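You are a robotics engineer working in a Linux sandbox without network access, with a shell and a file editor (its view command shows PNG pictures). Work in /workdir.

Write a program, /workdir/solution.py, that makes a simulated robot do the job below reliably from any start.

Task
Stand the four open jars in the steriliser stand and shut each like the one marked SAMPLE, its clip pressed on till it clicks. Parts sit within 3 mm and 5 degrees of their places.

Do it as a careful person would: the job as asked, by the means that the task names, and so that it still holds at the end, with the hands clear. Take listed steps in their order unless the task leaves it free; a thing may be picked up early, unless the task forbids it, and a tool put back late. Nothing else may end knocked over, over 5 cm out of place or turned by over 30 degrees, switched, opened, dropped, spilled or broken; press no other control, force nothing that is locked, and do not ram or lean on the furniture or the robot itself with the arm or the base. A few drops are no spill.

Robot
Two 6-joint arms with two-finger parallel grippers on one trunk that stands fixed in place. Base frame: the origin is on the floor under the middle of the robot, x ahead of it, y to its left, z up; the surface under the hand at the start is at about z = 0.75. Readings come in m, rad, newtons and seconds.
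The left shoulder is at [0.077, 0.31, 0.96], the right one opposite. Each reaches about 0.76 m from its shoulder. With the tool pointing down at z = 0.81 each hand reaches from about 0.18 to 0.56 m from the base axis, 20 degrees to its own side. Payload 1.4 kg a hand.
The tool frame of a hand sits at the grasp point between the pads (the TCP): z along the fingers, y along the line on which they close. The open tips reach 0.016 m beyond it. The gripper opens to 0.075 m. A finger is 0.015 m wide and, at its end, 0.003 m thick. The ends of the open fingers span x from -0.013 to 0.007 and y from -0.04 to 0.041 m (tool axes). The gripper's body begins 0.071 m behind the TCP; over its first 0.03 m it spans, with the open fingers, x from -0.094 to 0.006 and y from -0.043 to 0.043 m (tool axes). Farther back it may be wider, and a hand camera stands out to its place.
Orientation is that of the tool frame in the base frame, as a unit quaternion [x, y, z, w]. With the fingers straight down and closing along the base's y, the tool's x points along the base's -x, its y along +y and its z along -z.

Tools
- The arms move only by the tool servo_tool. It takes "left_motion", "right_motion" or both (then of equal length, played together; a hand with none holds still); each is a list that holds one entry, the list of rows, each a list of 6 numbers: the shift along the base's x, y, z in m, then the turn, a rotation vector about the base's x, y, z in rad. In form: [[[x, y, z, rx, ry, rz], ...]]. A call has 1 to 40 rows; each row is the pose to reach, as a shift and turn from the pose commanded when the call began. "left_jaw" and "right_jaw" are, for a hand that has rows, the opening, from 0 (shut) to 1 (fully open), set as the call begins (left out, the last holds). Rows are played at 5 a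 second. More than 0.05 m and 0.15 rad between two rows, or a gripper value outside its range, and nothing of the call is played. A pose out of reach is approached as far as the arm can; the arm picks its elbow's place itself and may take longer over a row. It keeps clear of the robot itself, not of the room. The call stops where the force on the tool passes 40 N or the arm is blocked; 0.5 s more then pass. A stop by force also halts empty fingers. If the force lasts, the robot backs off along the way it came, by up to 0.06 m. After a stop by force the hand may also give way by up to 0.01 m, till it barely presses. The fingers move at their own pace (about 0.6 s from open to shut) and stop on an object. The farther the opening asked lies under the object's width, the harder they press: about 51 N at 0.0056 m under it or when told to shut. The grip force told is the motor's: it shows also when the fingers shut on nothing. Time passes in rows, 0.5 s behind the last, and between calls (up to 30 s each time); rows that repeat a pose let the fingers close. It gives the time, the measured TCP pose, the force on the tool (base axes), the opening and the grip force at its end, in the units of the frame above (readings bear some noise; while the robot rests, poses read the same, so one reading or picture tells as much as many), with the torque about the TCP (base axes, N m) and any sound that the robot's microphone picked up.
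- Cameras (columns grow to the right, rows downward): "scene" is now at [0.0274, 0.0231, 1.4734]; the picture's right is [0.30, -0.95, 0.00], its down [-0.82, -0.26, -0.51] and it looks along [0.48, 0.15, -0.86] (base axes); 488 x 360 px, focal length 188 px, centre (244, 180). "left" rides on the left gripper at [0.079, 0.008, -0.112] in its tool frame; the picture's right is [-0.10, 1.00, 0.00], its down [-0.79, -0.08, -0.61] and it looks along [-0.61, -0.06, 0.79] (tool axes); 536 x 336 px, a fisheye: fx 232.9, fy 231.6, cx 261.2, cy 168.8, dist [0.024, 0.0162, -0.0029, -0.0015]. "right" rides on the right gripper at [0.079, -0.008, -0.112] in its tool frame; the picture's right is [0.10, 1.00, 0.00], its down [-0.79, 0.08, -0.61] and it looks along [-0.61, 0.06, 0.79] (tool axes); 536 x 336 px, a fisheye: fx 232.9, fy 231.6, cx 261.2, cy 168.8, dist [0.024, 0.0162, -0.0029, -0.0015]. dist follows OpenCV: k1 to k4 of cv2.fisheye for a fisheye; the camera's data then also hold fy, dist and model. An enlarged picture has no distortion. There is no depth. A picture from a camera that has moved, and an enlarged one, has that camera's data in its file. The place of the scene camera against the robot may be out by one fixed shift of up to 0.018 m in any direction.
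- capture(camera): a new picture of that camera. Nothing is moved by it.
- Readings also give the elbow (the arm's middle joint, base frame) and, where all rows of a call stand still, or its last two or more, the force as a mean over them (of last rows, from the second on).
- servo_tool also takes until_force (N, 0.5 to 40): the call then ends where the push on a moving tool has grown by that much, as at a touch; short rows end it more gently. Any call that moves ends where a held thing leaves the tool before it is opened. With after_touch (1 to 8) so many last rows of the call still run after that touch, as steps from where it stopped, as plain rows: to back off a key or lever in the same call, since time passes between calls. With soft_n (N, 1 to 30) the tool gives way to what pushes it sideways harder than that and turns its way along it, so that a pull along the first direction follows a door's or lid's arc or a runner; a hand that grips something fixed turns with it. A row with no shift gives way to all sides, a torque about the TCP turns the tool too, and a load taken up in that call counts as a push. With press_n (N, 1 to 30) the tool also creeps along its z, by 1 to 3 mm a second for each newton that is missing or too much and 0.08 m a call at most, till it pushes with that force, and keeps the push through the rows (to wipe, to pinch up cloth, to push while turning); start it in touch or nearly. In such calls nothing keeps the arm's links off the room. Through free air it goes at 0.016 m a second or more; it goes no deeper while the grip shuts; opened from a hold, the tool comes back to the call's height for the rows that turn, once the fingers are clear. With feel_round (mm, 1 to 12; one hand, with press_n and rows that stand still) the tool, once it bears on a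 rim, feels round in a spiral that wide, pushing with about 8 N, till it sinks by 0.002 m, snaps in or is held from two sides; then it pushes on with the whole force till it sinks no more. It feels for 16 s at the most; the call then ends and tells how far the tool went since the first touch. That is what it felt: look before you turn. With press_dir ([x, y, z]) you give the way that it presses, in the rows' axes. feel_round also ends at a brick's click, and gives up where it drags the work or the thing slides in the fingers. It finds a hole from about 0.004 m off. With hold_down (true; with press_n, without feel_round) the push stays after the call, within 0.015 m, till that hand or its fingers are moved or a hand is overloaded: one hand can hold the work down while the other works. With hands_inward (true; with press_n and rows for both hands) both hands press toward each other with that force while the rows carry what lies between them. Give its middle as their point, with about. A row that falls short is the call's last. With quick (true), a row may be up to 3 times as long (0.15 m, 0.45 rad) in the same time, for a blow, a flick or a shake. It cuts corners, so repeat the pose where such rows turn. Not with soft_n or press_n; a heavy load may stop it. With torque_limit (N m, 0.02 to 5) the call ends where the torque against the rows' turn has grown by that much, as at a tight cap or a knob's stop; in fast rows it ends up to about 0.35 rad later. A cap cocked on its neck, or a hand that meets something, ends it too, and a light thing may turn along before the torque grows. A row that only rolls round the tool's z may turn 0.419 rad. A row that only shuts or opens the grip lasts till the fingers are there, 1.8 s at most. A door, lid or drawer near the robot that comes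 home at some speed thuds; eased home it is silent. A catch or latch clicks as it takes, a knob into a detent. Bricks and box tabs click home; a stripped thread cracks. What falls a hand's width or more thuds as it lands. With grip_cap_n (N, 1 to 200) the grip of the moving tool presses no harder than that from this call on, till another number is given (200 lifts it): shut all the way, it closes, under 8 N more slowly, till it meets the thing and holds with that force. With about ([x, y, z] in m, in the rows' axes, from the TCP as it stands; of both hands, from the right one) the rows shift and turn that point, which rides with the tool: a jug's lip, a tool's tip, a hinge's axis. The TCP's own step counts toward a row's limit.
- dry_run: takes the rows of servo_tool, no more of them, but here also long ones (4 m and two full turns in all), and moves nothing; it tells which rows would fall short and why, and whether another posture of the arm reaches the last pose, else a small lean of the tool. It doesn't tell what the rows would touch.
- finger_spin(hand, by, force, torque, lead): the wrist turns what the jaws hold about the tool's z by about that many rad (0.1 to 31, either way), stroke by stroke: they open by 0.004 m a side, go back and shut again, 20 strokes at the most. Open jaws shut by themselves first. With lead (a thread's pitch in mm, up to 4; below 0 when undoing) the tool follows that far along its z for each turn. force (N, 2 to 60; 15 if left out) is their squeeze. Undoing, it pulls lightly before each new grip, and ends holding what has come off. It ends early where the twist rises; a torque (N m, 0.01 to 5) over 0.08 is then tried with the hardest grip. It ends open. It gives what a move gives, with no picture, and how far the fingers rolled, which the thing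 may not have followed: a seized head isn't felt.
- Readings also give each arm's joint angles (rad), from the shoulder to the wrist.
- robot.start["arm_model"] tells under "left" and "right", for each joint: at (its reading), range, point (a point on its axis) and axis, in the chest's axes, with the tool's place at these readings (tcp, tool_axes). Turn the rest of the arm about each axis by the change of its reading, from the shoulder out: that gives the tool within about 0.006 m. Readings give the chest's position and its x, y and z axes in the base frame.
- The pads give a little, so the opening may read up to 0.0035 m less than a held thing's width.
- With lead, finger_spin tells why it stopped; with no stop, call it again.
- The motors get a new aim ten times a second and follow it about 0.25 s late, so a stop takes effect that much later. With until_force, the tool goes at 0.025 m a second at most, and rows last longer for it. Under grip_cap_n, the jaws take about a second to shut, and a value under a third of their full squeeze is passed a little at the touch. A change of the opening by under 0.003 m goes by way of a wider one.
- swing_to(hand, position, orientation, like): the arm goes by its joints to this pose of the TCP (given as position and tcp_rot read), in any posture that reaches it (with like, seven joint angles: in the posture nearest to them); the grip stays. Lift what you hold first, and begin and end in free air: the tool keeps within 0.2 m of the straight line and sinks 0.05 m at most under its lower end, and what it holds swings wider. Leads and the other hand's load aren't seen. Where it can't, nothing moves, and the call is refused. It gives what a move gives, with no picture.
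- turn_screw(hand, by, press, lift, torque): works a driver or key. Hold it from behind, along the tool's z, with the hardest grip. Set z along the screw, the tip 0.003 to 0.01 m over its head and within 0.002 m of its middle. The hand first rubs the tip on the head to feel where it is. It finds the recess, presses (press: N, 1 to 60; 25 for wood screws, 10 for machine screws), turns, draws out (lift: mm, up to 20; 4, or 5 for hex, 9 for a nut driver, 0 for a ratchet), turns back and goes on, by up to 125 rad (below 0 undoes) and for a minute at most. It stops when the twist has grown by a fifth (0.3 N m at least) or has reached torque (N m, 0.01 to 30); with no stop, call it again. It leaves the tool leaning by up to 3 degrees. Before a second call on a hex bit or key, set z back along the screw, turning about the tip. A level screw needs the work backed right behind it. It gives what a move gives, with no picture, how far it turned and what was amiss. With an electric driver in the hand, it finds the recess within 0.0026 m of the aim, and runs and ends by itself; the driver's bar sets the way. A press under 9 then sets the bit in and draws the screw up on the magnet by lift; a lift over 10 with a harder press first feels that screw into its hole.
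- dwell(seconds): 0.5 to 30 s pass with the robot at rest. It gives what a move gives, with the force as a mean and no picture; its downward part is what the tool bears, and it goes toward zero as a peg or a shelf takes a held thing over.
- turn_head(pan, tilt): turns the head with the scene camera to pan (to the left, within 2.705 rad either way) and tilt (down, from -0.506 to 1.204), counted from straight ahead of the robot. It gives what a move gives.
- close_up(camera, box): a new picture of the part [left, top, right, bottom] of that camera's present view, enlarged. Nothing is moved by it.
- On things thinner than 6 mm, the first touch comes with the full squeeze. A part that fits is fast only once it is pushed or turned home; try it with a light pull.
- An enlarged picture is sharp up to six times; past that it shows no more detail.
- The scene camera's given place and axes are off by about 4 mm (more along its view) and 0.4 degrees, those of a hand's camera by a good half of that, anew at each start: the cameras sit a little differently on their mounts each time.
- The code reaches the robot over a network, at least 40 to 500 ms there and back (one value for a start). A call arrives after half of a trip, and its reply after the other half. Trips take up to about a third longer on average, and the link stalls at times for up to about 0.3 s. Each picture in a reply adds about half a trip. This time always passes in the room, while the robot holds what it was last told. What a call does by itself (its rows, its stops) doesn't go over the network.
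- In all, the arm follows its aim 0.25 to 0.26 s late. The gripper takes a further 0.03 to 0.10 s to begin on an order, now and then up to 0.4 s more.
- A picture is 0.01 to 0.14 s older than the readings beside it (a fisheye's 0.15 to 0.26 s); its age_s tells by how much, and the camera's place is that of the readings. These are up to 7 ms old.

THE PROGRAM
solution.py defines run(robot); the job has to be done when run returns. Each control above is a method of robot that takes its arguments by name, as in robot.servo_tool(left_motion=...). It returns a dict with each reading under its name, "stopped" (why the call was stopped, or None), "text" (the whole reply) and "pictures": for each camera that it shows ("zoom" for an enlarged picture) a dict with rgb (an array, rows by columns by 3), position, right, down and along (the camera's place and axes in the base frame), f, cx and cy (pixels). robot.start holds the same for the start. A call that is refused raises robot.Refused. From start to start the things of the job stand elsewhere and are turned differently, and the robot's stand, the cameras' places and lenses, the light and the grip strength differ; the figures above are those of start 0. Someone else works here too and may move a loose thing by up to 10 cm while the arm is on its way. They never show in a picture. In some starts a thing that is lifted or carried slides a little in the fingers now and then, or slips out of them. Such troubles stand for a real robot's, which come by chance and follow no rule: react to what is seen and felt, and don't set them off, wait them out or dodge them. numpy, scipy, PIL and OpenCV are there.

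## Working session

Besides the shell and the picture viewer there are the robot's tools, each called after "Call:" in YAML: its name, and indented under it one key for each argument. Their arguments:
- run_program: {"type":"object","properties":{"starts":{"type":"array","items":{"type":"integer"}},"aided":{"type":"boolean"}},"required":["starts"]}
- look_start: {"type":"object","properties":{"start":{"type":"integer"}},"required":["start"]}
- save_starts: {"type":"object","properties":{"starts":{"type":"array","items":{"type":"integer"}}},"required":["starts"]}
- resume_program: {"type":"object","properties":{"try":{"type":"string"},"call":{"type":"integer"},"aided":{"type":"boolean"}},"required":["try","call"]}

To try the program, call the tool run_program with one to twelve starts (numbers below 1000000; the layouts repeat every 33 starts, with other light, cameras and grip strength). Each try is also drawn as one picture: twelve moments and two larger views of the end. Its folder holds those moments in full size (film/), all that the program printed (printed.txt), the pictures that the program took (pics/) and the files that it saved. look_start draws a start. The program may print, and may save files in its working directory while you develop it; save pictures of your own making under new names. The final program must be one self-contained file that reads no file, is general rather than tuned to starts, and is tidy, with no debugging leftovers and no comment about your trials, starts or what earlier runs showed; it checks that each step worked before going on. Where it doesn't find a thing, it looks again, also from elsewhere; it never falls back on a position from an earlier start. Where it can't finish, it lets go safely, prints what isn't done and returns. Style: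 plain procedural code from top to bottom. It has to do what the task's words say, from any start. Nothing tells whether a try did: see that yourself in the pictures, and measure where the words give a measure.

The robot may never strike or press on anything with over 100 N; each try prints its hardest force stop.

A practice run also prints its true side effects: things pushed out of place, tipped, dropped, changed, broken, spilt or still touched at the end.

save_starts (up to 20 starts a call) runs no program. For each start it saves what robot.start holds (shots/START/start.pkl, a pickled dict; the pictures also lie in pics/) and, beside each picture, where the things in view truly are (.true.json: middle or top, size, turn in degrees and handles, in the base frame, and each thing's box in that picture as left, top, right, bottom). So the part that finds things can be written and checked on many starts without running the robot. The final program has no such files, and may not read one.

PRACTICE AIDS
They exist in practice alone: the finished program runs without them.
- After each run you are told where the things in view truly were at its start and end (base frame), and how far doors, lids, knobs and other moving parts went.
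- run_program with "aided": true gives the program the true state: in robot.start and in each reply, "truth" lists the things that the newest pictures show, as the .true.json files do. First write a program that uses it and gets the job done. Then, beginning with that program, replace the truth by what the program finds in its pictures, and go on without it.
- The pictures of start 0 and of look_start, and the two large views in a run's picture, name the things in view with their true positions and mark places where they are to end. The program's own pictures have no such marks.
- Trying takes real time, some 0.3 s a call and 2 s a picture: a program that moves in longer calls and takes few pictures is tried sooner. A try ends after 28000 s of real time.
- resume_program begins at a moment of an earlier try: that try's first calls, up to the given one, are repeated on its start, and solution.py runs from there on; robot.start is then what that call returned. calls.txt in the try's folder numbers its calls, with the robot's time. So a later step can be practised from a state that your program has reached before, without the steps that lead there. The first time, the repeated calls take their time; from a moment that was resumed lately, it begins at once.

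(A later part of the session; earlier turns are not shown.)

```bash
cd /workdir; cat src/80_handle.py
```

```text
# ---------------------------------------------------------------- taking and putting down

WEIGHTS = {"jar": 1.5, "ring": 0.0, "lid": 0.3, "clip": 0.1}
# How far over its seat each part begins to slip over or into what is below it, and how far aside it may be there.
ENTRIES = {"jar": 0.022, "ring": 0.0095, "lid": 0.0065, "clip": 0.029}
LEEWAYS = {"jar": 0.0025, "ring": 0.0012, "lid": 0.0018, "clip": 0.0018}
LEAST_CLOSE_SUPPORT = {"jar": 0.36, "ring": 0.5, "lid": 0.36, "clip": 0.38}
OFF_CENTRE = 0.0017
DRAG_FORCE = 3.0


def finger_clouds(arm):
    return [moved(tool_pose(arm), finger_points(arm["opening"], side)) for side in (1, -1)]


def spot(camera, world, arm, thing, reach):
    """Note the thing's pose as this hand picture shows it; False if it isn't within a few times this reach."""
    kind, cover = thing["kind"], silhouettes(camera, finger_clouds(arm))
    seen = refit(camera, thing, reach, cover)
    others = [refit(camera, thing, 2 * reach, cover, 0.2)]
    if seen["support"] < LEAST_CLOSE_SUPPORT[kind] + 0.15:
        others.append(recognise(camera, kind, project(camera, landmark(thing)), grounds_of(world), cover))
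    for other in others:
        lead = 0.04 + 2 * np.linalg.norm(landmark(other) - landmark(thing))
        seen = other if other["support"] > seen["support"] + lead else seen
    if seen["support"] < LEAST_CLOSE_SUPPORT[kind]:
        return False
    thing.update(pose=seen["pose"], support=0.0, doubtful=False)
    world["things"] = [other for other in world["things"] if other is thing or not is_among(other, [thing], 0.02)]
    return True


def confirm(robot, world, arm, thing, reach):
    """Look at a thing with the hand camera from where that is, and forget the thing if it isn't there."""
    if spot(hand_view(robot, arm, landmark(thing), 0.06), world, arm, thing, reach):
        return True
    forget(world, thing)
    return False


def is_near(pose, other, distance, angle):
    step = step_between(pose, other)
    return np.linalg.norm(step[:3]) < distance and np.linalg.norm(step[3:]) < angle


def is_within(miss, aside, height):
    return np.linalg.norm(miss[:2]) < aside and abs(miss[2]) < height


def holding(arm):
    """Whether there is something between the fingers, which have been told to shut."""
    return arm["opening"] > 0.002


def forget(world, thing):
    world["things"] = [other for other in world["things"] if other is not thing]
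    world["lost"] = landmark(thing)


def let_go(robot, arm, hold, height):
    set_jaws(robot, arm, hold["opening"])
    arm["tip"], arm["load"] = np.eye(4), 0.0
    rise(robot, arm, height)


def reach_for(robot, world, arm, thing, hold):
    """Look at a thing from close by and bring the fingers into this hold on it.
    Gives the thing's pose in the tool frame then; None if they don't get there."""
    margins, above = margins_of(heights_of(world, [thing])), 0.002
    for attempt in range(5):
        cost, planned, in_hand = best_grip(arm, hold, thing["pose"], margins)
        hover = max(0.035, points_of(thing)[:, 2].max() - moved(planned, hand_points(0))[:, 2].min() + 0.018)
        if not (np.isfinite(cost)
                and travel(robot, arm, aim_over(arm, planned, hover), heights_of(world), opening=hold["opening"])):
            return None
        before = thing["pose"]
        if not confirm(robot, world, arm, thing, 0.005):
            world["disproved"].append(thing)
            return None
        trim = shift(z=sunk_by(thing, grounds_of(world)[0], 0.008))
        thing["pose"], arm["origin"] = trim @ thing["pose"], arm["origin"] + trim[:3, 3]
        tool = thing["pose"] @ np.linalg.inv(before) @ planned
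        if is_near(trim @ planned, tool, 0.005, 0.07 + 0.03 * attempt):
            miss = creep(robot, arm, shift(z=0.004 * hold["thin"]) @ tool, 0.0015, above)
            if hold["thin"] and is_within(miss, 0.003, 0.004):
                miss = creep(robot, arm, shift(z=-0.0015) @ tool, 0.005, 0.001, tries=2) + [0, 0, 0.0015]
            if is_within(miss, 0.0035, 0.003 + 0.001 * attempt):
                return shift(*miss @ tool[:3, :3] * [1, 0, 1]) @ in_hand
            above += 0.001
            rise(robot, arm, hover)
    return None


def take(robot, world, arm, thing, hold):
    """Grip a thing and lift it; False if it isn't in the fingers then."""
    thing["missed"] += 1
    in_hand = reach_for(robot, world, arm, thing, hold)
    if in_hand is None:
        return False
    set_jaws(robot, arm, 0)
    gripped = abs(arm["opening"] - hold["width"]) < hold["play"]
    if gripped:
        arm["tip"], arm["load"] = in_hand, WEIGHTS[thing["kind"]]
        rise(robot, arm, 0.03)
        gripped = holding(arm)
    if gripped:
        thing["missed"] = 0
    else:
        let_go(robot, arm, hold, 0.04)
        confirm(robot, world, arm, thing, 0.005)
    return gripped


def drag(robot, world, arm, lid, hold, goal):
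    """Drag a lid over the table under the shut fingertips; whether it has come near its goal."""
    way = (goal - lid["pose"])[:3, 3]
    if reach_for(robot, world, arm, lid, hold) is None:
        return False
    press(robot, arm, DRAG_FORCE)
    sweep(robot, arm, way)
    relax(robot, arm)
    rise(robot, arm, 0.04)
    goal = lid["pose"] = shift(*way) @ lid["pose"]
    return confirm(robot, world, arm, lid, 0.008) and is_near(lid["pose"], goal, np.linalg.norm(way) / 2, np.inf)


def held_part(camera, arm, kind, hold):
    """The pose of the part in the fingers, in the tool frame; None if the picture doesn't show it there."""
    tool, cover = tool_pose(arm), silhouettes(camera, finger_clouds(arm))
    slack, least = 0.1 if kind == "ring" else 0.03, LEAST_CLOSE_SUPPORT[kind]
    pinch, best = tool @ hold["pinch"], None
    for factor, roll, pitch in ((1, 0, 0), (2.5, 0, 0), (1.5, 0.3, 0), (1.5, -0.3, 0), (2, 0, 0.4), (2, 0, -0.4)):
        if (roll or pitch) and least > LEAST_CLOSE_SUPPORT[kind] + 0.12:
            break
        guess = about(pinch, "x", roll) @ about(pinch, "y", pitch) @ tip_pose(arm)
        pose, support = fit_shape(camera, SHAPES[kind], guess, pinch,
                                  [0.003 * factor, 0.0006, 0.003 * factor, slack, 0.1 * factor, slack], cover)
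        if support > least:
            best, least = np.linalg.inv(tool) @ pose, support + 0.04
    return best


def seat_view(robot, world, arm, point, seat):
    """A hand picture at the stand. Where it shows enough holes, they trim the arm's calibration for this seat."""
    camera = hand_view(robot, arm, point, 0.085)
    stand = stand_by_holes(camera, world["stand"])
    camera["trimmed"] = stand is not None
    if camera["trimmed"]:
        error = (stand @ np.linalg.inv(world["stand"]) @ seat - seat)[:3, 3]
        arm["origin"], camera["pose"] = arm["origin"] - error, shift(*-error) @ camera["pose"]
    return camera


def stack_foot(camera, stack, guess, clouds):
    """Where the picture shows the foot of a stack's axis; the guess if it doesn't."""
    foot = shift(*guess[:2, 3], PLATE)
    kinds = [part["kind"] for part in stack if part["kind"] != "clip"]
    shape = np.concatenate([raised(SHAPES[kind], SEATS[kind]) for kind in kinds])
    shape = shape[(shape[:, 2] > ENTRIES["jar"]) & (np.hypot(shape[:, 0], shape[:, 1]) < 0.0292)]
    spread = [0.0015, 0.0015, 0.0008] if camera["trimmed"] else [0.003, 0.003, 0.003]
    pose, support = fit_shape(camera, shape, foot, foot, [*spread, 0, 0, 0], silhouettes(camera, clouds))
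    return (pose if support > 0.3 else foot)[:3, 3]


def lower(robot, arm, kind, goal, seating, lenience):
    """Ease the part onto its goal; False if it comes out too far aside of a seat.
    A ring is left over the jar's neck, which is in the way of the inner finger."""
    if seating:
        fingertips = moved(np.linalg.inv(arm["tip"]), hand_points(arm["opening"]))[:, 2].min()
        entry = shift(z=ENTRIES[kind] + 0.0025 - min(fingertips, 0)) @ goal
        if not is_within(creep(robot, arm, entry, 0.0008, 0.003), LEEWAYS[kind] * lenience, 0.006):
            return False
        if kind == "ring":
            return True
    miss = creep(robot, arm, shift(z=0.003) @ goal, 0.001, 0.002, tries=4)
    if not (is_within(miss, 0.004, 0.008) if seating else np.isfinite(miss).all()):
        return not seating
    miss = creep(robot, arm, shift(z=-0.001) @ goal, 0.005, 0.0012, tries=2)
    return not seating or is_within(miss, 0.0025 * lenience, 0.008 if kind == "clip" else 0.004)


def press_home(robot, arm):
    """Press the clip on, if need be again once it has settled flat between open fingers; whether it clicks."""
    for force in (4, 6):
        press(robot, arm, force)
        relax(robot, arm)
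        if arm["clicked"]:
            return True
        set_jaws(robot, arm, arm["opening"] + 0.005)
        set_jaws(robot, arm, 0)
    return arm["clicked"]


def clip_offset(robot, arm, stack):
    """How far the clip in the fingers is from the axis of the stack that it rests on."""
    clip = {"kind": "clip", "pose": tip_pose(arm)}
    camera = dict(hand_view(robot, arm, clip["pose"][:3, 3], 0.06), trimmed=False)
    return clip["pose"][:3, 3] - stack_foot(camera, stack, clip["pose"], [*finger_clouds(arm), points_of(clip)])


def handiest(arm, hold, goals, margins):
    """The goal, in any spin that comes to the same, at which the part in the fingers is easiest to let go of.
    The first one has the advantage; None if none will do."""
    goals = (goals[:, None] @ [turn("z", spin - hold["spins"][0]) for spin in hold["spins"]]).reshape(-1, 4, 4)
    costs = tool_costs(arm, goals @ np.linalg.inv(arm["tip"]), hold["opening"], margins)
    costs[1:] += 0.3
    return goals[np.argmin(costs)] if np.isfinite(costs).any() else None


def bring(robot, world, arm, thing, hold, goals, stack):
    """Carry the part to one of the goals, measure both there and ease it down; whether that worked.
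    A clip drifts along the lid as a leaning wrist gives under the push, so it is set down short by as much.
    It may still snap on as the hand starts to lift, so it is only eased up at first."""
    kind, heights = thing["kind"], heights_of(world, [thing])
    margins = margins_of(heights_of(world, [thing, *(stack or [])]))
    hover, taken = max(0.035, 0 if stack is None else ENTRIES[kind] + 0.02), arm["tip"]
    snapping, drift = kind == "clip" and stack is not None, 0.0
    for attempt in range(6):
        goal = handiest(arm, hold, goals, margins)
        if goal is None:
            return False
        planned, origin = goal @ np.linalg.inv(arm["tip"]), arm["origin"]
        there = travel(robot, arm, aim_over(arm, goal, hover), heights, moved(arm["tip"], SHAPES[kind][::7, :3]))
        if not holding(arm):
            return False
        middle = (landmark(dict(thing, pose=tip_pose(arm))) + goal[:3, 3]) / 2
        camera = hand_view(robot, arm, middle, 0.07) if stack is None else seat_view(robot, world, arm, middle, goal)
        in_hand = held_part(camera, arm, kind, hold)
        arm["tip"] = arm["tip"] if in_hand is None else in_hand
        if stack is not None and not is_near(taken, arm["tip"], 0.02, 0.25):
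            return False
        if stack:
            foot = stack_foot(camera, stack, goal, [*finger_clouds(arm), points_of(dict(thing, pose=tip_pose(arm)))])
            goal = shift(*foot + [0, 0, SEATS[kind]] - goal[:3, 3]) @ goal
        goals, planned = goal[None], shift(*arm["origin"] - origin) @ planned
        slack = 3 if stack is None and attempt else 1
        if there and is_near(planned, goal @ np.linalg.inv(arm["tip"]), 0.005 * slack, (0.06 + 0.01 * attempt) * slack):
            arm["clicked"] = False
            aim = goal @ shift(x=-drift - 0.003 * planned[:3, 2] @ goal[:3, 0]) if snapping else goal
            down = lower(robot, arm, kind, aim, stack is not None, 1 + 0.15 * attempt)
            if snapping and down and not (arm["clicked"] or press_home(robot, arm)):
                drift = np.clip(drift + 0.7 * clip_offset(robot, arm, stack) @ goal[:3, 0], -0.004, 0.004)
            if snapping and not arm["clicked"]:
                rise(robot, arm, 0.007)
            if arm["clicked"] if snapping else down:
                thing["pose"] = goal
                return True
            rise(robot, arm, hover)
    return False


def square_up(robot, world, arm, centre, way):
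    """Shut the fingers round the flange of the jar in a cup, along this way if the arm can. That draws the jar
    to the cup's centre, and a ring that hangs on its neck with it."""
    tools = np.concatenate([centre @ hold["tools"] for hold in HOLDS["jar"] if hold["cost"] == 0])
    others = [part for part in sum(world["stacks"], world["things"]) if is_near(part["pose"], centre, 0.09, np.inf)]
    costs = tool_costs(arm, tools, FULL_OPENING, margins_of(heights_of(world, others)))
    tool = tools[np.argmin(costs - 10 * np.abs(tools[:, :2, 1] @ unit(way[:2])))]
    if not (np.isfinite(costs).any()
            and travel(robot, arm, aim_over(arm, tool, 0.045), heights_of(world), opening=FULL_OPENING)):
        return
    origin = arm["origin"]
    seat_view(robot, world, arm, centre[:3, 3] + [0, 0, 0.04], shift(z=SEATS["ring"]) @ centre)
    if np.linalg.norm(arm["origin"] - origin) > 0.002:
        arrive(robot, arm, aim_over(arm, tool, 0.045))
    if is_within(creep(robot, arm, tool, 0.0008, 0.003), 0.002, 0.006):
        set_jaws(robot, arm, 0.056)
        set_jaws(robot, arm, FULL_OPENING)
    rise(robot, arm, 0.045)


def sits_well(robot, world, arm, thing, stack):
    """Look at a part that was left on a stack, set right what is askew; whether it sits as it should."""
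    kind = thing["kind"]
    centre = min((world["stand"] @ shift(*place) for place in CUP_PLACES),
                 key=lambda centre: np.linalg.norm((centre - thing["pose"])[:2, 3]))
    for attempt in range(4):
        camera = seat_view(robot, world, arm, landmark(thing) - [0, 0, SEATS[kind] / 3], thing["pose"])
        foot = stack_foot(camera, [*stack, thing], thing["pose"], finger_clouds(arm))
        for part in stack:
            part["pose"] = shift(*(foot - part["pose"][:3, 3])[:2]) @ part["pose"]
        seat = foot + [0, 0, SEATS[kind]]
        thing["pose"] = shift(*seat - thing["pose"][:3, 3]) @ upright(thing["pose"])
        if kind == "clip":
            return arm["clicked"]
        if not spot(camera, world, arm, thing, 0.003):
            forget(world, thing)
            return False
        askew, off_centre = thing["pose"][:3, 3] - seat, (foot - centre[:3, 3]) * camera["trimmed"]
        seated = np.linalg.norm(askew) < 0.0024 and thing["pose"][2, 2] > np.cos(0.06)
        hanging = kind == "ring" and not seated and np.linalg.norm(askew[:2]) < 0.008
        if attempt == 3 or not (hanging or seated and np.linalg.norm(off_centre[:2]) > OFF_CENTRE):
            break
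        square_up(robot, world, arm, centre, askew + 0.01 * thing["pose"][:3, 2] if hanging else off_centre)
    return seated


def lay_aside(robot, world, arm, thing, hold):
    """Bring the part in the fingers down on a free spot or where it was; if need be, just as it hangs."""
    held = dict(thing, pose=tip_pose(arm))
    rests, drop = resting_poses(world, held, heights_of(world, [thing])), BOARD - points_of(held)[:, 2].min()
    as_it_hangs = [shift(*(rest - held["pose"])[:2, 3], drop) @ held["pose"] for rest in rests]
    for goals in ([*rests, thing["pose"]], as_it_hangs):
        if goals and holding(arm) and bring(robot, world, arm, thing, hold, np.array(goals), None):
            break


def put(robot, world, arm, thing, hold, goal, stack):
    """Put the part down at its goal, which is a seat on a stack or else on the board; whether that worked."""
    brought = bring(robot, world, arm, thing, hold, goal[None], stack)
    if not brought and holding(arm):
        arm["misses"].append(arm["goal"])
        lay_aside(robot, world, arm, thing, hold)
    lost = not holding(arm)
    if lost:
        thing["pose"] = tip_pose(arm)
    elif thing["kind"] == "jar":
        relax(robot, arm)
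        set_jaws(robot, arm, arm["opening"] + 0.005)
    let_go(robot, arm, hold, 0.04)
    if brought and stack is not None:
        return sits_well(robot, world, arm, thing, stack)
    if lost:
        forget(world, thing)
    return not lost and confirm(robot, world, arm, thing, 0.003) and brought
```

```bash
cd /workdir; cat src/20_arm.py src/90_job.py
```

```text
# ---------------------------------------------------------------- arms

UPPER_ARM, FOREARM, ELBOW_OFFSET, WRIST_LINK = 0.264, 0.245, 0.06, 0.074
WRIST_TO_TCP = shift(0.044, 0, 0.1663)
JOINT_LOW = np.array([-2.5, -1.5, 0.56, -1.5, -1.5, -2.03])
JOINT_HIGH = np.array([2.5, 2.0, 3.0, 1.5, 1.5, 2.03])
AZIMUTH, SHOULDER, ELBOW, PITCH = range(4)
# With an elbow straighter than this, friction reads as a great force when the hand moves out or in.
STRETCHED = 0.86
FULL_OPENING = 0.075
# Every joint ends a move turning the same way, so that its friction lag and backlash stay the same.
SENSE = np.array([1, 1, 1, -1, -1, 1])
RUN_UP = np.array([0.012, 0.02, 0.02, 0.025, 0.02, 0.02])
# How far the command turns back before a joint does, and how that and its lag grow with the hand's lever.
BAND = np.array([0.016, 0.017, 0.03, 0.04, 0.036, 0.029])
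BAND_PER_LEVER = np.array([0, 0.105, 0, 0, 0, 0])
LAG_PER_LEVER = np.array([0, 0.042, 0, 0, 0, 0])
STIFFNESS = np.array([35.0, 55.0, 45.0, 8.0, 8.0, 8.0])
POSE_WEIGHTS = np.array([1, 1, 1, 0.05, 0.05, 0.03]) * 1000


def new_arms(start):
    arms = []
    for name, side in (("left", 1), ("right", -1)):
        arm = {"name": name, "side": side, "both": arms, "base": np.array([0.06, 0.3 * side, 0.96]),
               "origin": np.zeros(3), "offsets": np.zeros(6), "lens": start["pictures"][name],
               "lag": np.array([0.008, 0.007, 0.013, -0.022, -0.019, 0.015]),
               "load": 0.0, "tip": np.eye(4), "clicked": False, "misses": []}
        take_readings(arm, start)
        arm["command"] = arm["goal"] = arm["joints"]
        arm["mount"] = np.linalg.inv(forward(arm, arm["joints"])) @ camera_of(arm["lens"])["pose"]
        arms.append(arm)
    return arms


def forward(arm, joints):
    """The tool pose as the robot reckons it from azimuth, shoulder, elbow, pitch, roll and spin."""
    azimuth, shoulder, elbow, pitch, roll, spin = joints
    return (shift(*arm["base"]) @ turn("z", azimuth) @ shift(x=0.02)
            @ turn("y", shoulder) @ shift(z=UPPER_ARM)
            @ turn("y", elbow - np.pi / 2) @ shift(FOREARM, 0, ELBOW_OFFSET)
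            @ turn("y", pitch - np.pi / 2) @ shift(z=-WRIST_LINK)
            @ turn("x", roll) @ turn("z", spin) @ DOWN @ WRIST_TO_TCP)


def tool_pose(arm, joints=None):
    """Where the tool truly is, by the arm's calibration."""
    joints = arm["joints"] if joints is None else joints
    return shift(*arm["origin"]) @ forward(arm, joints + arm["offsets"])


def tip_pose(arm, joints=None):
    """Where the part in the fingers is, or the tool if they are empty."""
    return tool_pose(arm, joints) @ arm["tip"]


def joints_for(arm, poses, straightest=0.3):
    """The inverse of tool_pose for a stack of poses; one that needs a straighter elbow is drawn in level."""
    wrists = poses @ np.linalg.inv(WRIST_TO_TCP) @ DOWN
    x, y, z = (wrists[:, :3, 3] - arm["base"] - arm["origin"]).T
    azimuth = np.arctan2(y, x)
    hands = Rotation.from_euler("z", -azimuth[:, None]) * Rotation.from_matrix(wrists[:, :3, :3])
    tilt, roll, spin = hands.as_euler("YXZ").T
    out, up = np.hypot(x, y) - 0.02 + WRIST_LINK * np.sin(tilt), z + WRIST_LINK * np.cos(tilt)
    forearm, crook = np.hypot(FOREARM, ELBOW_OFFSET), np.arctan2(ELBOW_OFFSET, FOREARM)
    farthest = UPPER_ARM**2 + forearm**2 + 2 * UPPER_ARM * forearm * np.cos(straightest - crook)
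    out = np.minimum(out, np.sqrt(np.maximum(farthest - up**2, 0)))
    bend = np.arccos(np.clip((out**2 + up**2 - UPPER_ARM**2 - forearm**2) / (2 * UPPER_ARM * forearm), -1, 1))
    shoulder = np.arctan2(out, up) - np.arctan2(forearm * np.sin(bend), UPPER_ARM + forearm * np.cos(bend))
    elbow = bend + crook
    return np.c_[azimuth, shoulder, elbow, tilt - shoulder - elbow + np.pi, roll, spin] - arm["offsets"]


def room_in_joints(joints):
    return np.minimum(joints - JOINT_LOW, JOINT_HIGH - joints).min(axis=-1)


def tool_jacobian(arm, joints):
    pose = forward(arm, joints)
    return np.array([step_between(pose, forward(arm, joints + step)) for step in np.eye(6) * 1e-5]).T / 1e-5


def take_readings(arm, reply):
    """Note the opening and the joints; the finer reading of the TCP refines the rounded angles."""
    name, side = arm["name"], arm["side"]
    angles = np.delete(reply[name + "_joint angles"], 2)
    joints = (angles - [0, 0, 0, 0, np.pi / 2, 0]) * [-side, 1, 1, 1, side, side]
    rest = reply[name + "_position"] - forward(arm, joints)[:3, 3]
    levers = tool_jacobian(arm, joints)[:3]
    arm["joints"] = joints + levers.T @ np.linalg.solve(levers @ levers.T + 0.005 * np.eye(3), rest)
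    arm["opening"] = reply[name + "_gripper_width"]


def anchor(robot, arm, joints):
    """Command the arm outright to these joints nearby, so that later rows count from a known pose."""
    pose, side = forward(arm, joints), arm["side"]
    angles = np.insert(joints * [-side, 1, 1, 1, side, side] + [0, 0, 0, 0, np.pi / 2, 0], 2, 0)
    arm["command"] = joints
    with suppress(robot.Refused):
        take_readings(arm, robot.swing_to(hand=arm["name"], position=pose[:3, 3].tolist(), like=angles.tolist(),
                                          orientation=Rotation.from_matrix(pose[:3, :3]).as_quat().tolist()))


def eased(arm, waypoints, softness):
    """Rows of joints through the waypoints. Speed builds up and dies down over so many rows,
    because the soft joints overshoot a sudden stop."""
    waypoints = np.concatenate([np.linspace(*pair, int(np.abs(pair[1] - pair[0]).max() / 0.1) + 1, endpoint=False)
                                for pair in zip(waypoints, waypoints[1:])] + [waypoints[-1:]])
    poses = [forward(arm, joints) for joints in waypoints]
    steps = np.array([step_between(*pair) for pair in zip(poses, poses[1:])])
    lengths = np.maximum(np.linalg.norm(steps[:, :3], axis=1) / 0.04, np.linalg.norm(steps[:, 3:], axis=1) / 0.12)
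    marks = np.r_[0, np.cumsum(lengths + 1e-6)]
    speeds = np.convolve(np.ones(int(marks[-1]) + 1), np.hanning(softness + 2)[1:-1])
    times = np.cumsum(speeds) / speeds.sum() * marks[-1]
    return list(np.array([np.interp(times, marks, column) for column in waypoints.T]).T)


def play(robot, arm, rows, opening=None):
    """Command these rows of joints, and the opening if one is given; False if the arm doesn't get there.
    A stop leaves both arms commanded to where they are."""
    options = {} if opening is None else {arm["name"] + "_jaw": float(np.clip(opening / FULL_OPENING, 0, 1))}
    for part in np.array_split(np.array(rows), (len(rows) + 39) // 40):
        start = forward(arm, arm["command"])
        options[arm["name"] + "_motion"] = [[step_between(start, forward(arm, row)).tolist() for row in part]]
        try:
            reply = robot.servo_tool(**options)
        except robot.Refused:
            return False
        arm["command"] = part[-1]
        take_readings(arm, reply)
        arm["clicked"] |= any(sound in reply["text"].partition("heard:")[2] for sound in ("click", "snap"))
        if reply["stopped"]:
            for each in arm["both"]:
                take_readings(each, reply)
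                each["command"] = each["joints"]
            return False
        if np.abs(arm["command"] - arm["joints"]).max() > 0.13 and arm["load"] >= 0:
            anchor(robot, arm, arm["joints"])
            return False
    return True


def one_way_step(arm, joints, target, sense, least, still=(ELBOW,)):
    """The joint step nearest to the target in which each joint turns in its sense by at least so much.
    Some stay still, above all the elbow, which moves in jerks."""
    turns, least = np.delete(np.diag(sense), still, axis=0), np.delete(least, still)

    def error(sizes):
        return np.r_[step_between(tip_pose(arm, joints + sizes @ turns), target) * POSE_WEIGHTS, sizes]

    return least_squares(error, least + 0.005, bounds=(least, np.inf), x_scale=0.01, ftol=1e-4).x @ turns


def aim_over(arm, target, height):
    """Make a target the arm's goal. Gives joints about this high over it, from which all reach it in their sense."""
    arm["goal"] = joints_for(arm, (target @ np.linalg.inv(arm["tip"]))[None])[0]
    return arm["goal"] + one_way_step(arm, arm["goal"], shift(z=height) @ target, -SENSE, RUN_UP)


def command_for(arm, joints, drive=1.0):
    """The command that leaves the joints here, with the load in hand. A joint's drive is 1 where it comes
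    in its sense, -1 where it comes against it, and 0 where it is to stay slack."""
    levers = -tool_jacobian(arm, joints)[2]
    lag = arm["lag"] + levers * (LAG_PER_LEVER - arm["load"] / STIFFNESS)
    return joints + lag - SENSE * (BAND + np.abs(levers) * BAND_PER_LEVER) * (1 - drive) / 2


def leg(arm, command, path, softness):
    """Rows that lead from a command along a path of joints, with each joint's friction taken up."""
    drives = np.tanh(np.diff(path, axis=0) * SENSE / 0.004)
    commands = np.array([command_for(arm, *pair) for pair in zip(path, np.r_[drives[:1], drives])])
    commands[0] = command + 0.7 * (commands[0] - command)
    return eased(arm, [command, commands[0]], 1) + eased(arm, commands, softness)


def legs_between(arm, start, end):
    """Rows from one place to another; at full stretch, the joint that lifts the hand turns before the other."""
    change = (end - start)[[SHOULDER, ELBOW]]
    if min(start[ELBOW], end[ELBOW]) > STRETCHED - 0.06 or change.prod() > 0:
        return leg(arm, arm["command"], [start, end], 7)
    corner = start.copy()
    corner[[SHOULDER, ELBOW]] += np.minimum(change, 0)
    corner[PITCH] = min(corner[PITCH] - change.min(), JOINT_HIGH[PITCH])
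    rows = leg(arm, arm["command"], [start, corner], 6)
    return rows + leg(arm, rows[-1], [corner, end], 7)


def arrive(robot, arm, joints):
    """Go to these joints with a short run-up, and learn how far they lag."""
    behind = joints - SENSE * RUN_UP
    rows = legs_between(arm, arm["joints"], behind)
    if not play(robot, arm, rows + leg(arm, rows[-1], [behind, joints], 6)):
        return False
    arm["lag"] = arm["lag"] + np.clip(arm["command"] - command_for(arm, arm["joints"]), -0.02, 0.02) * 0.4
    return True


def creep(robot, arm, target, aside, above, tries=6):
    """Come down on the target from a hover and nudge the tip till it is no farther aside of it or above it
    than this, or till it has gone astray. Gives the way that is left, which is endless if something stops it."""
    extra = np.zeros(6)
    for attempt in range(tries):
        miss = step_between(tip_pose(arm), target)[:3]
        far, low, wide = miss[2] < -0.02, -miss[2] < above, np.linalg.norm(miss[:2])
        if low and wide < aside or miss[2] > 0.003 or attempt and wide > 0.006:
            break
        aim = shift(z=0.009 if far else -miss[2] if low else above / 3) @ target
        step = one_way_step(arm, arm["joints"], aim, SENSE, np.zeros(6), [SHOULDER, ELBOW] if low else [ELBOW])
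        driven = np.abs(step) > 0.001
        if not driven.any():
            break
        drive = np.where(driven, 1, np.insert(np.full(5, 0.4), ELBOW, 0))
        command = command_for(arm, arm["joints"] + step, drive) + extra * driven
        played = play(robot, arm, eased(arm, [arm["command"], command], 9 if far else 6))
        if not played or miss[2] < -0.009 and step_between(tip_pose(arm), target)[2] < 0.7 * miss[2]:
            return np.full(3, np.inf)
        extra[driven] = np.clip(command - command_for(arm, arm["joints"]), -0.02, 0.02)[driven]
    return step_between(tip_pose(arm), target)[:3]


def rise(robot, arm, height):
    """Go straight up."""
    step = one_way_step(arm, arm["joints"], shift(z=height) @ tip_pose(arm), -SENSE, np.zeros(6))
    play(robot, arm, leg(arm, arm["command"], [arm["joints"], arm["joints"] + step], 6))


def press(robot, arm, force):
    """Bear down with this force, by the spring of the joints."""
    arm["load"] = -force
    play(robot, arm, eased(arm, [arm["command"], command_for(arm, arm["joints"])], 3))


def sweep(robot, arm, way):
    """Take the fingertips along this way by the azimuth, the shoulder and the pitch alone."""
    turning, path = [AZIMUTH, SHOULDER, PITCH], [arm["joints"]]
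    for _ in range(6):
        arm_of_tips = moved(forward(arm, path[-1]), [[0, 0, 0.016], [0, 0, 0]])
        jacobian = tool_jacobian(arm, path[-1])[:, turning]
        levers = jacobian[:3] + np.cross(jacobian[3:].T, arm_of_tips[0] - arm_of_tips[1]).T
        path.append(path[-1] + np.linalg.solve(levers, way / 6) @ np.eye(6)[turning])
    play(robot, arm, leg(arm, arm["command"], np.array(path), 14))


def relax(robot, arm):
    """Take all strain off the joints, so that the hand doesn't spring when it lets go."""
    arm["load"] = 0.0
    play(robot, arm, eased(arm, [arm["command"], command_for(arm, arm["joints"], 0)], 4))


def set_jaws(robot, arm, opening):
    """Open or shut the fingers where they are."""
    play(robot, arm, [arm["command"]] * 5, opening)


# ---------------------------------------------------------------- the job

# The heights to keep over while it isn't known where everything is.
UNKNOWN = np.full((len(MAP_X), len(MAP_Y)), 0.885, np.float32)
MOST_MOVES = 50
SEARCH_POINTS = level_grid(np.array([0.29, 0.46, 0.63]), np.arange(-0.4, 0.65, 0.17), BOARD).reshape(-1, 3)


def missing(world):
    return sum(wanted(world, kind) for kind in RESTS)


def survey(robot, world):
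    """Drop the loose things that the scene camera no longer shows where they were, and look for what is missing."""
    view = overview(robot, world["scene"])
    follow_stand(world, view)
    for thing in loose_parts(world):
        others = [points_of(other) for other in sum(world["stacks"], world["things"]) if other is not thing]
        nearer = in_front(view, others, landmark(thing))
        support = refit(view, thing, 0.002, silhouettes(view, nearer), tilt=0.03)["support"]
        if support < 0.7 * thing["support"]:
            forget(world, thing)
        thing["support"] = support
    find_things(world, view, world["cast"])


def look_toward(robot, arms, point):
    """Bring the nearer hand high over the table to where its camera sees a point; that arm, or None."""
    other, arm = sorted(arms, key=lambda arm: -np.linalg.norm(point - arm["base"]))
    for joints in viewpoints(arm, point)[:1]:
        park(robot, other, UNKNOWN)
        travel(robot, arm, joints, UNKNOWN, opening=FULL_OPENING)
        return arm
    return None


def inspect(robot, arms, world, things):
    """Look at these things with the hand cameras, and drop those that aren't there."""
    for thing in things:
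        arm, thing["doubtful"] = look_toward(robot, arms, landmark(thing)), False
        if arm and not confirm(robot, world, arm, thing, 0.005):
            world["disproved"].append(thing)


def search(robot, arms, world):
    """Look over the table with the hand cameras for what is missing, first where something was last lost."""
    for point in sorted([np.r_[world["lost"][:2], BOARD], *SEARCH_POINTS],
                        key=lambda point: np.linalg.norm(point[:2] - world["lost"][:2])):
        arm = look_toward(robot, arms, point) if missing(world) else None
        if arm:
            known = len(world["things"])
            find_things(world, hand_view(robot, arm, point, 0.14), arm["cast"], finger_clouds(arm))
            inspect(robot, arms, world, world["things"][known:])


def take_stock(robot, arms, world, thorough):
    """Bring the world up to date; the hand cameras help with what is doubtful or newly missing, or with all."""
    if thorough:
        world["disproved"], world["unfound"] = [], 0
    for _ in range(3):
        survey(robot, world)
        doubtful = [thing for thing in loose_parts(world) if thorough or thing["doubtful"]]
        inspect(robot, arms, world, doubtful)
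        searching, thorough = missing(world) > world["unfound"], False
        if searching:
            search(robot, arms, world)
        world["unfound"] = missing(world)
        for arm in arms:
            park(robot, arm, UNKNOWN)
        if not searching:
            break


def cups_in_order(arms, world):
    """The cups, the farthest first, so that no hand has to reach over a finished jar."""
    places = moved(world["stand"], np.c_[CUP_PLACES, np.zeros(len(CUP_PLACES))])
    return np.argsort([-min(np.linalg.norm(place[:2] - arm["base"][:2]) for arm in arms) for place in places])


def next_seating(arms, world):
    """The next move toward a seat in the lowest layer that can be worked on; None if there is none."""
    moves = (plan_seating(arms, world, cup, kind) for layer, kind in enumerate(SEATS)
             for cup in cups_in_order(arms, world) if len(world["stacks"][cup]) == layer)
    return next(filter(None, moves), None)


def next_fetch(arms, world):
    """The easiest move that fetches something from behind the stand; None if there is none."""
    moves = (plan_clearing(arms, world, thing) for thing in loose_parts(world) if will_be_shut_in(arms, world, thing))
    return min(filter(None, moves), key=lambda move: move["cost"], default=None)


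def next_move(arms, world):
    """The next move, or None. What the jars would shut in is fetched before they go into the stand."""
    if any(world["stacks"]):
        return next_seating(arms, world) or next_fetch(arms, world)
    return next_fetch(arms, world) or next_seating(arms, world)


def carry_out(robot, world, move):
    """Take a thing and put it down; whether that worked."""
    arm, thing, stack, origin = move["arm"], move["thing"], move["stack"], move["arm"]["origin"]
    if move["hold"]["width"] == 0:
        worked = drag(robot, world, arm, thing, move["hold"], move["goal"])
    else:
        worked = (take(robot, world, arm, thing, move["hold"])
                  and put(robot, world, arm, thing, move["hold"], move["goal"], stack))
    if not worked:
        arm["misses"].append(arm["goal"])
    elif stack is not None:
        forget(world, thing)
        stack.append(thing)
    arm["origin"] = origin
    park(robot, arm, heights_of(world))
    return worked


def undone(world):
    """The parts that aren't in their places yet."""
    return [f"the {kind} at cup {cup + 1}"
            for cup, stack in enumerate(world["stacks"]) for kind in list(SEATS)[len(stack):]]


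def work(robot, arms, world):
    """Make one move after another, looking at the table before each, till there is none left."""
    stuck = False
    for _ in range(MOST_MOVES):
        take_stock(robot, arms, world, thorough=stuck)
        move = next_move(arms, world)
        if move:
            carry_out(robot, world, move)
        if not undone(world) or stuck and not move:
            break
        stuck = not move


def run(robot):
    arms = new_arms(robot.start)
    for arm in arms:
        park(robot, arm, UNKNOWN)
    world = first_look(robot)
    if world is None:
        print("Nothing is done: the steriliser stand is not to be seen.")
        return
    for arm in arms:
        calibrated = calibrate(robot, arm, world["stand"], UNKNOWN)
        park(robot, arm, UNKNOWN)
        if not calibrated:
            print(f"Nothing is done: the {arm['name']} hand's camera doesn't show the stand and the fingers.")
            return
    work(robot, arms, world)
    if undone(world):
        print("Not in place:", ", ".join(undone(world)))
```

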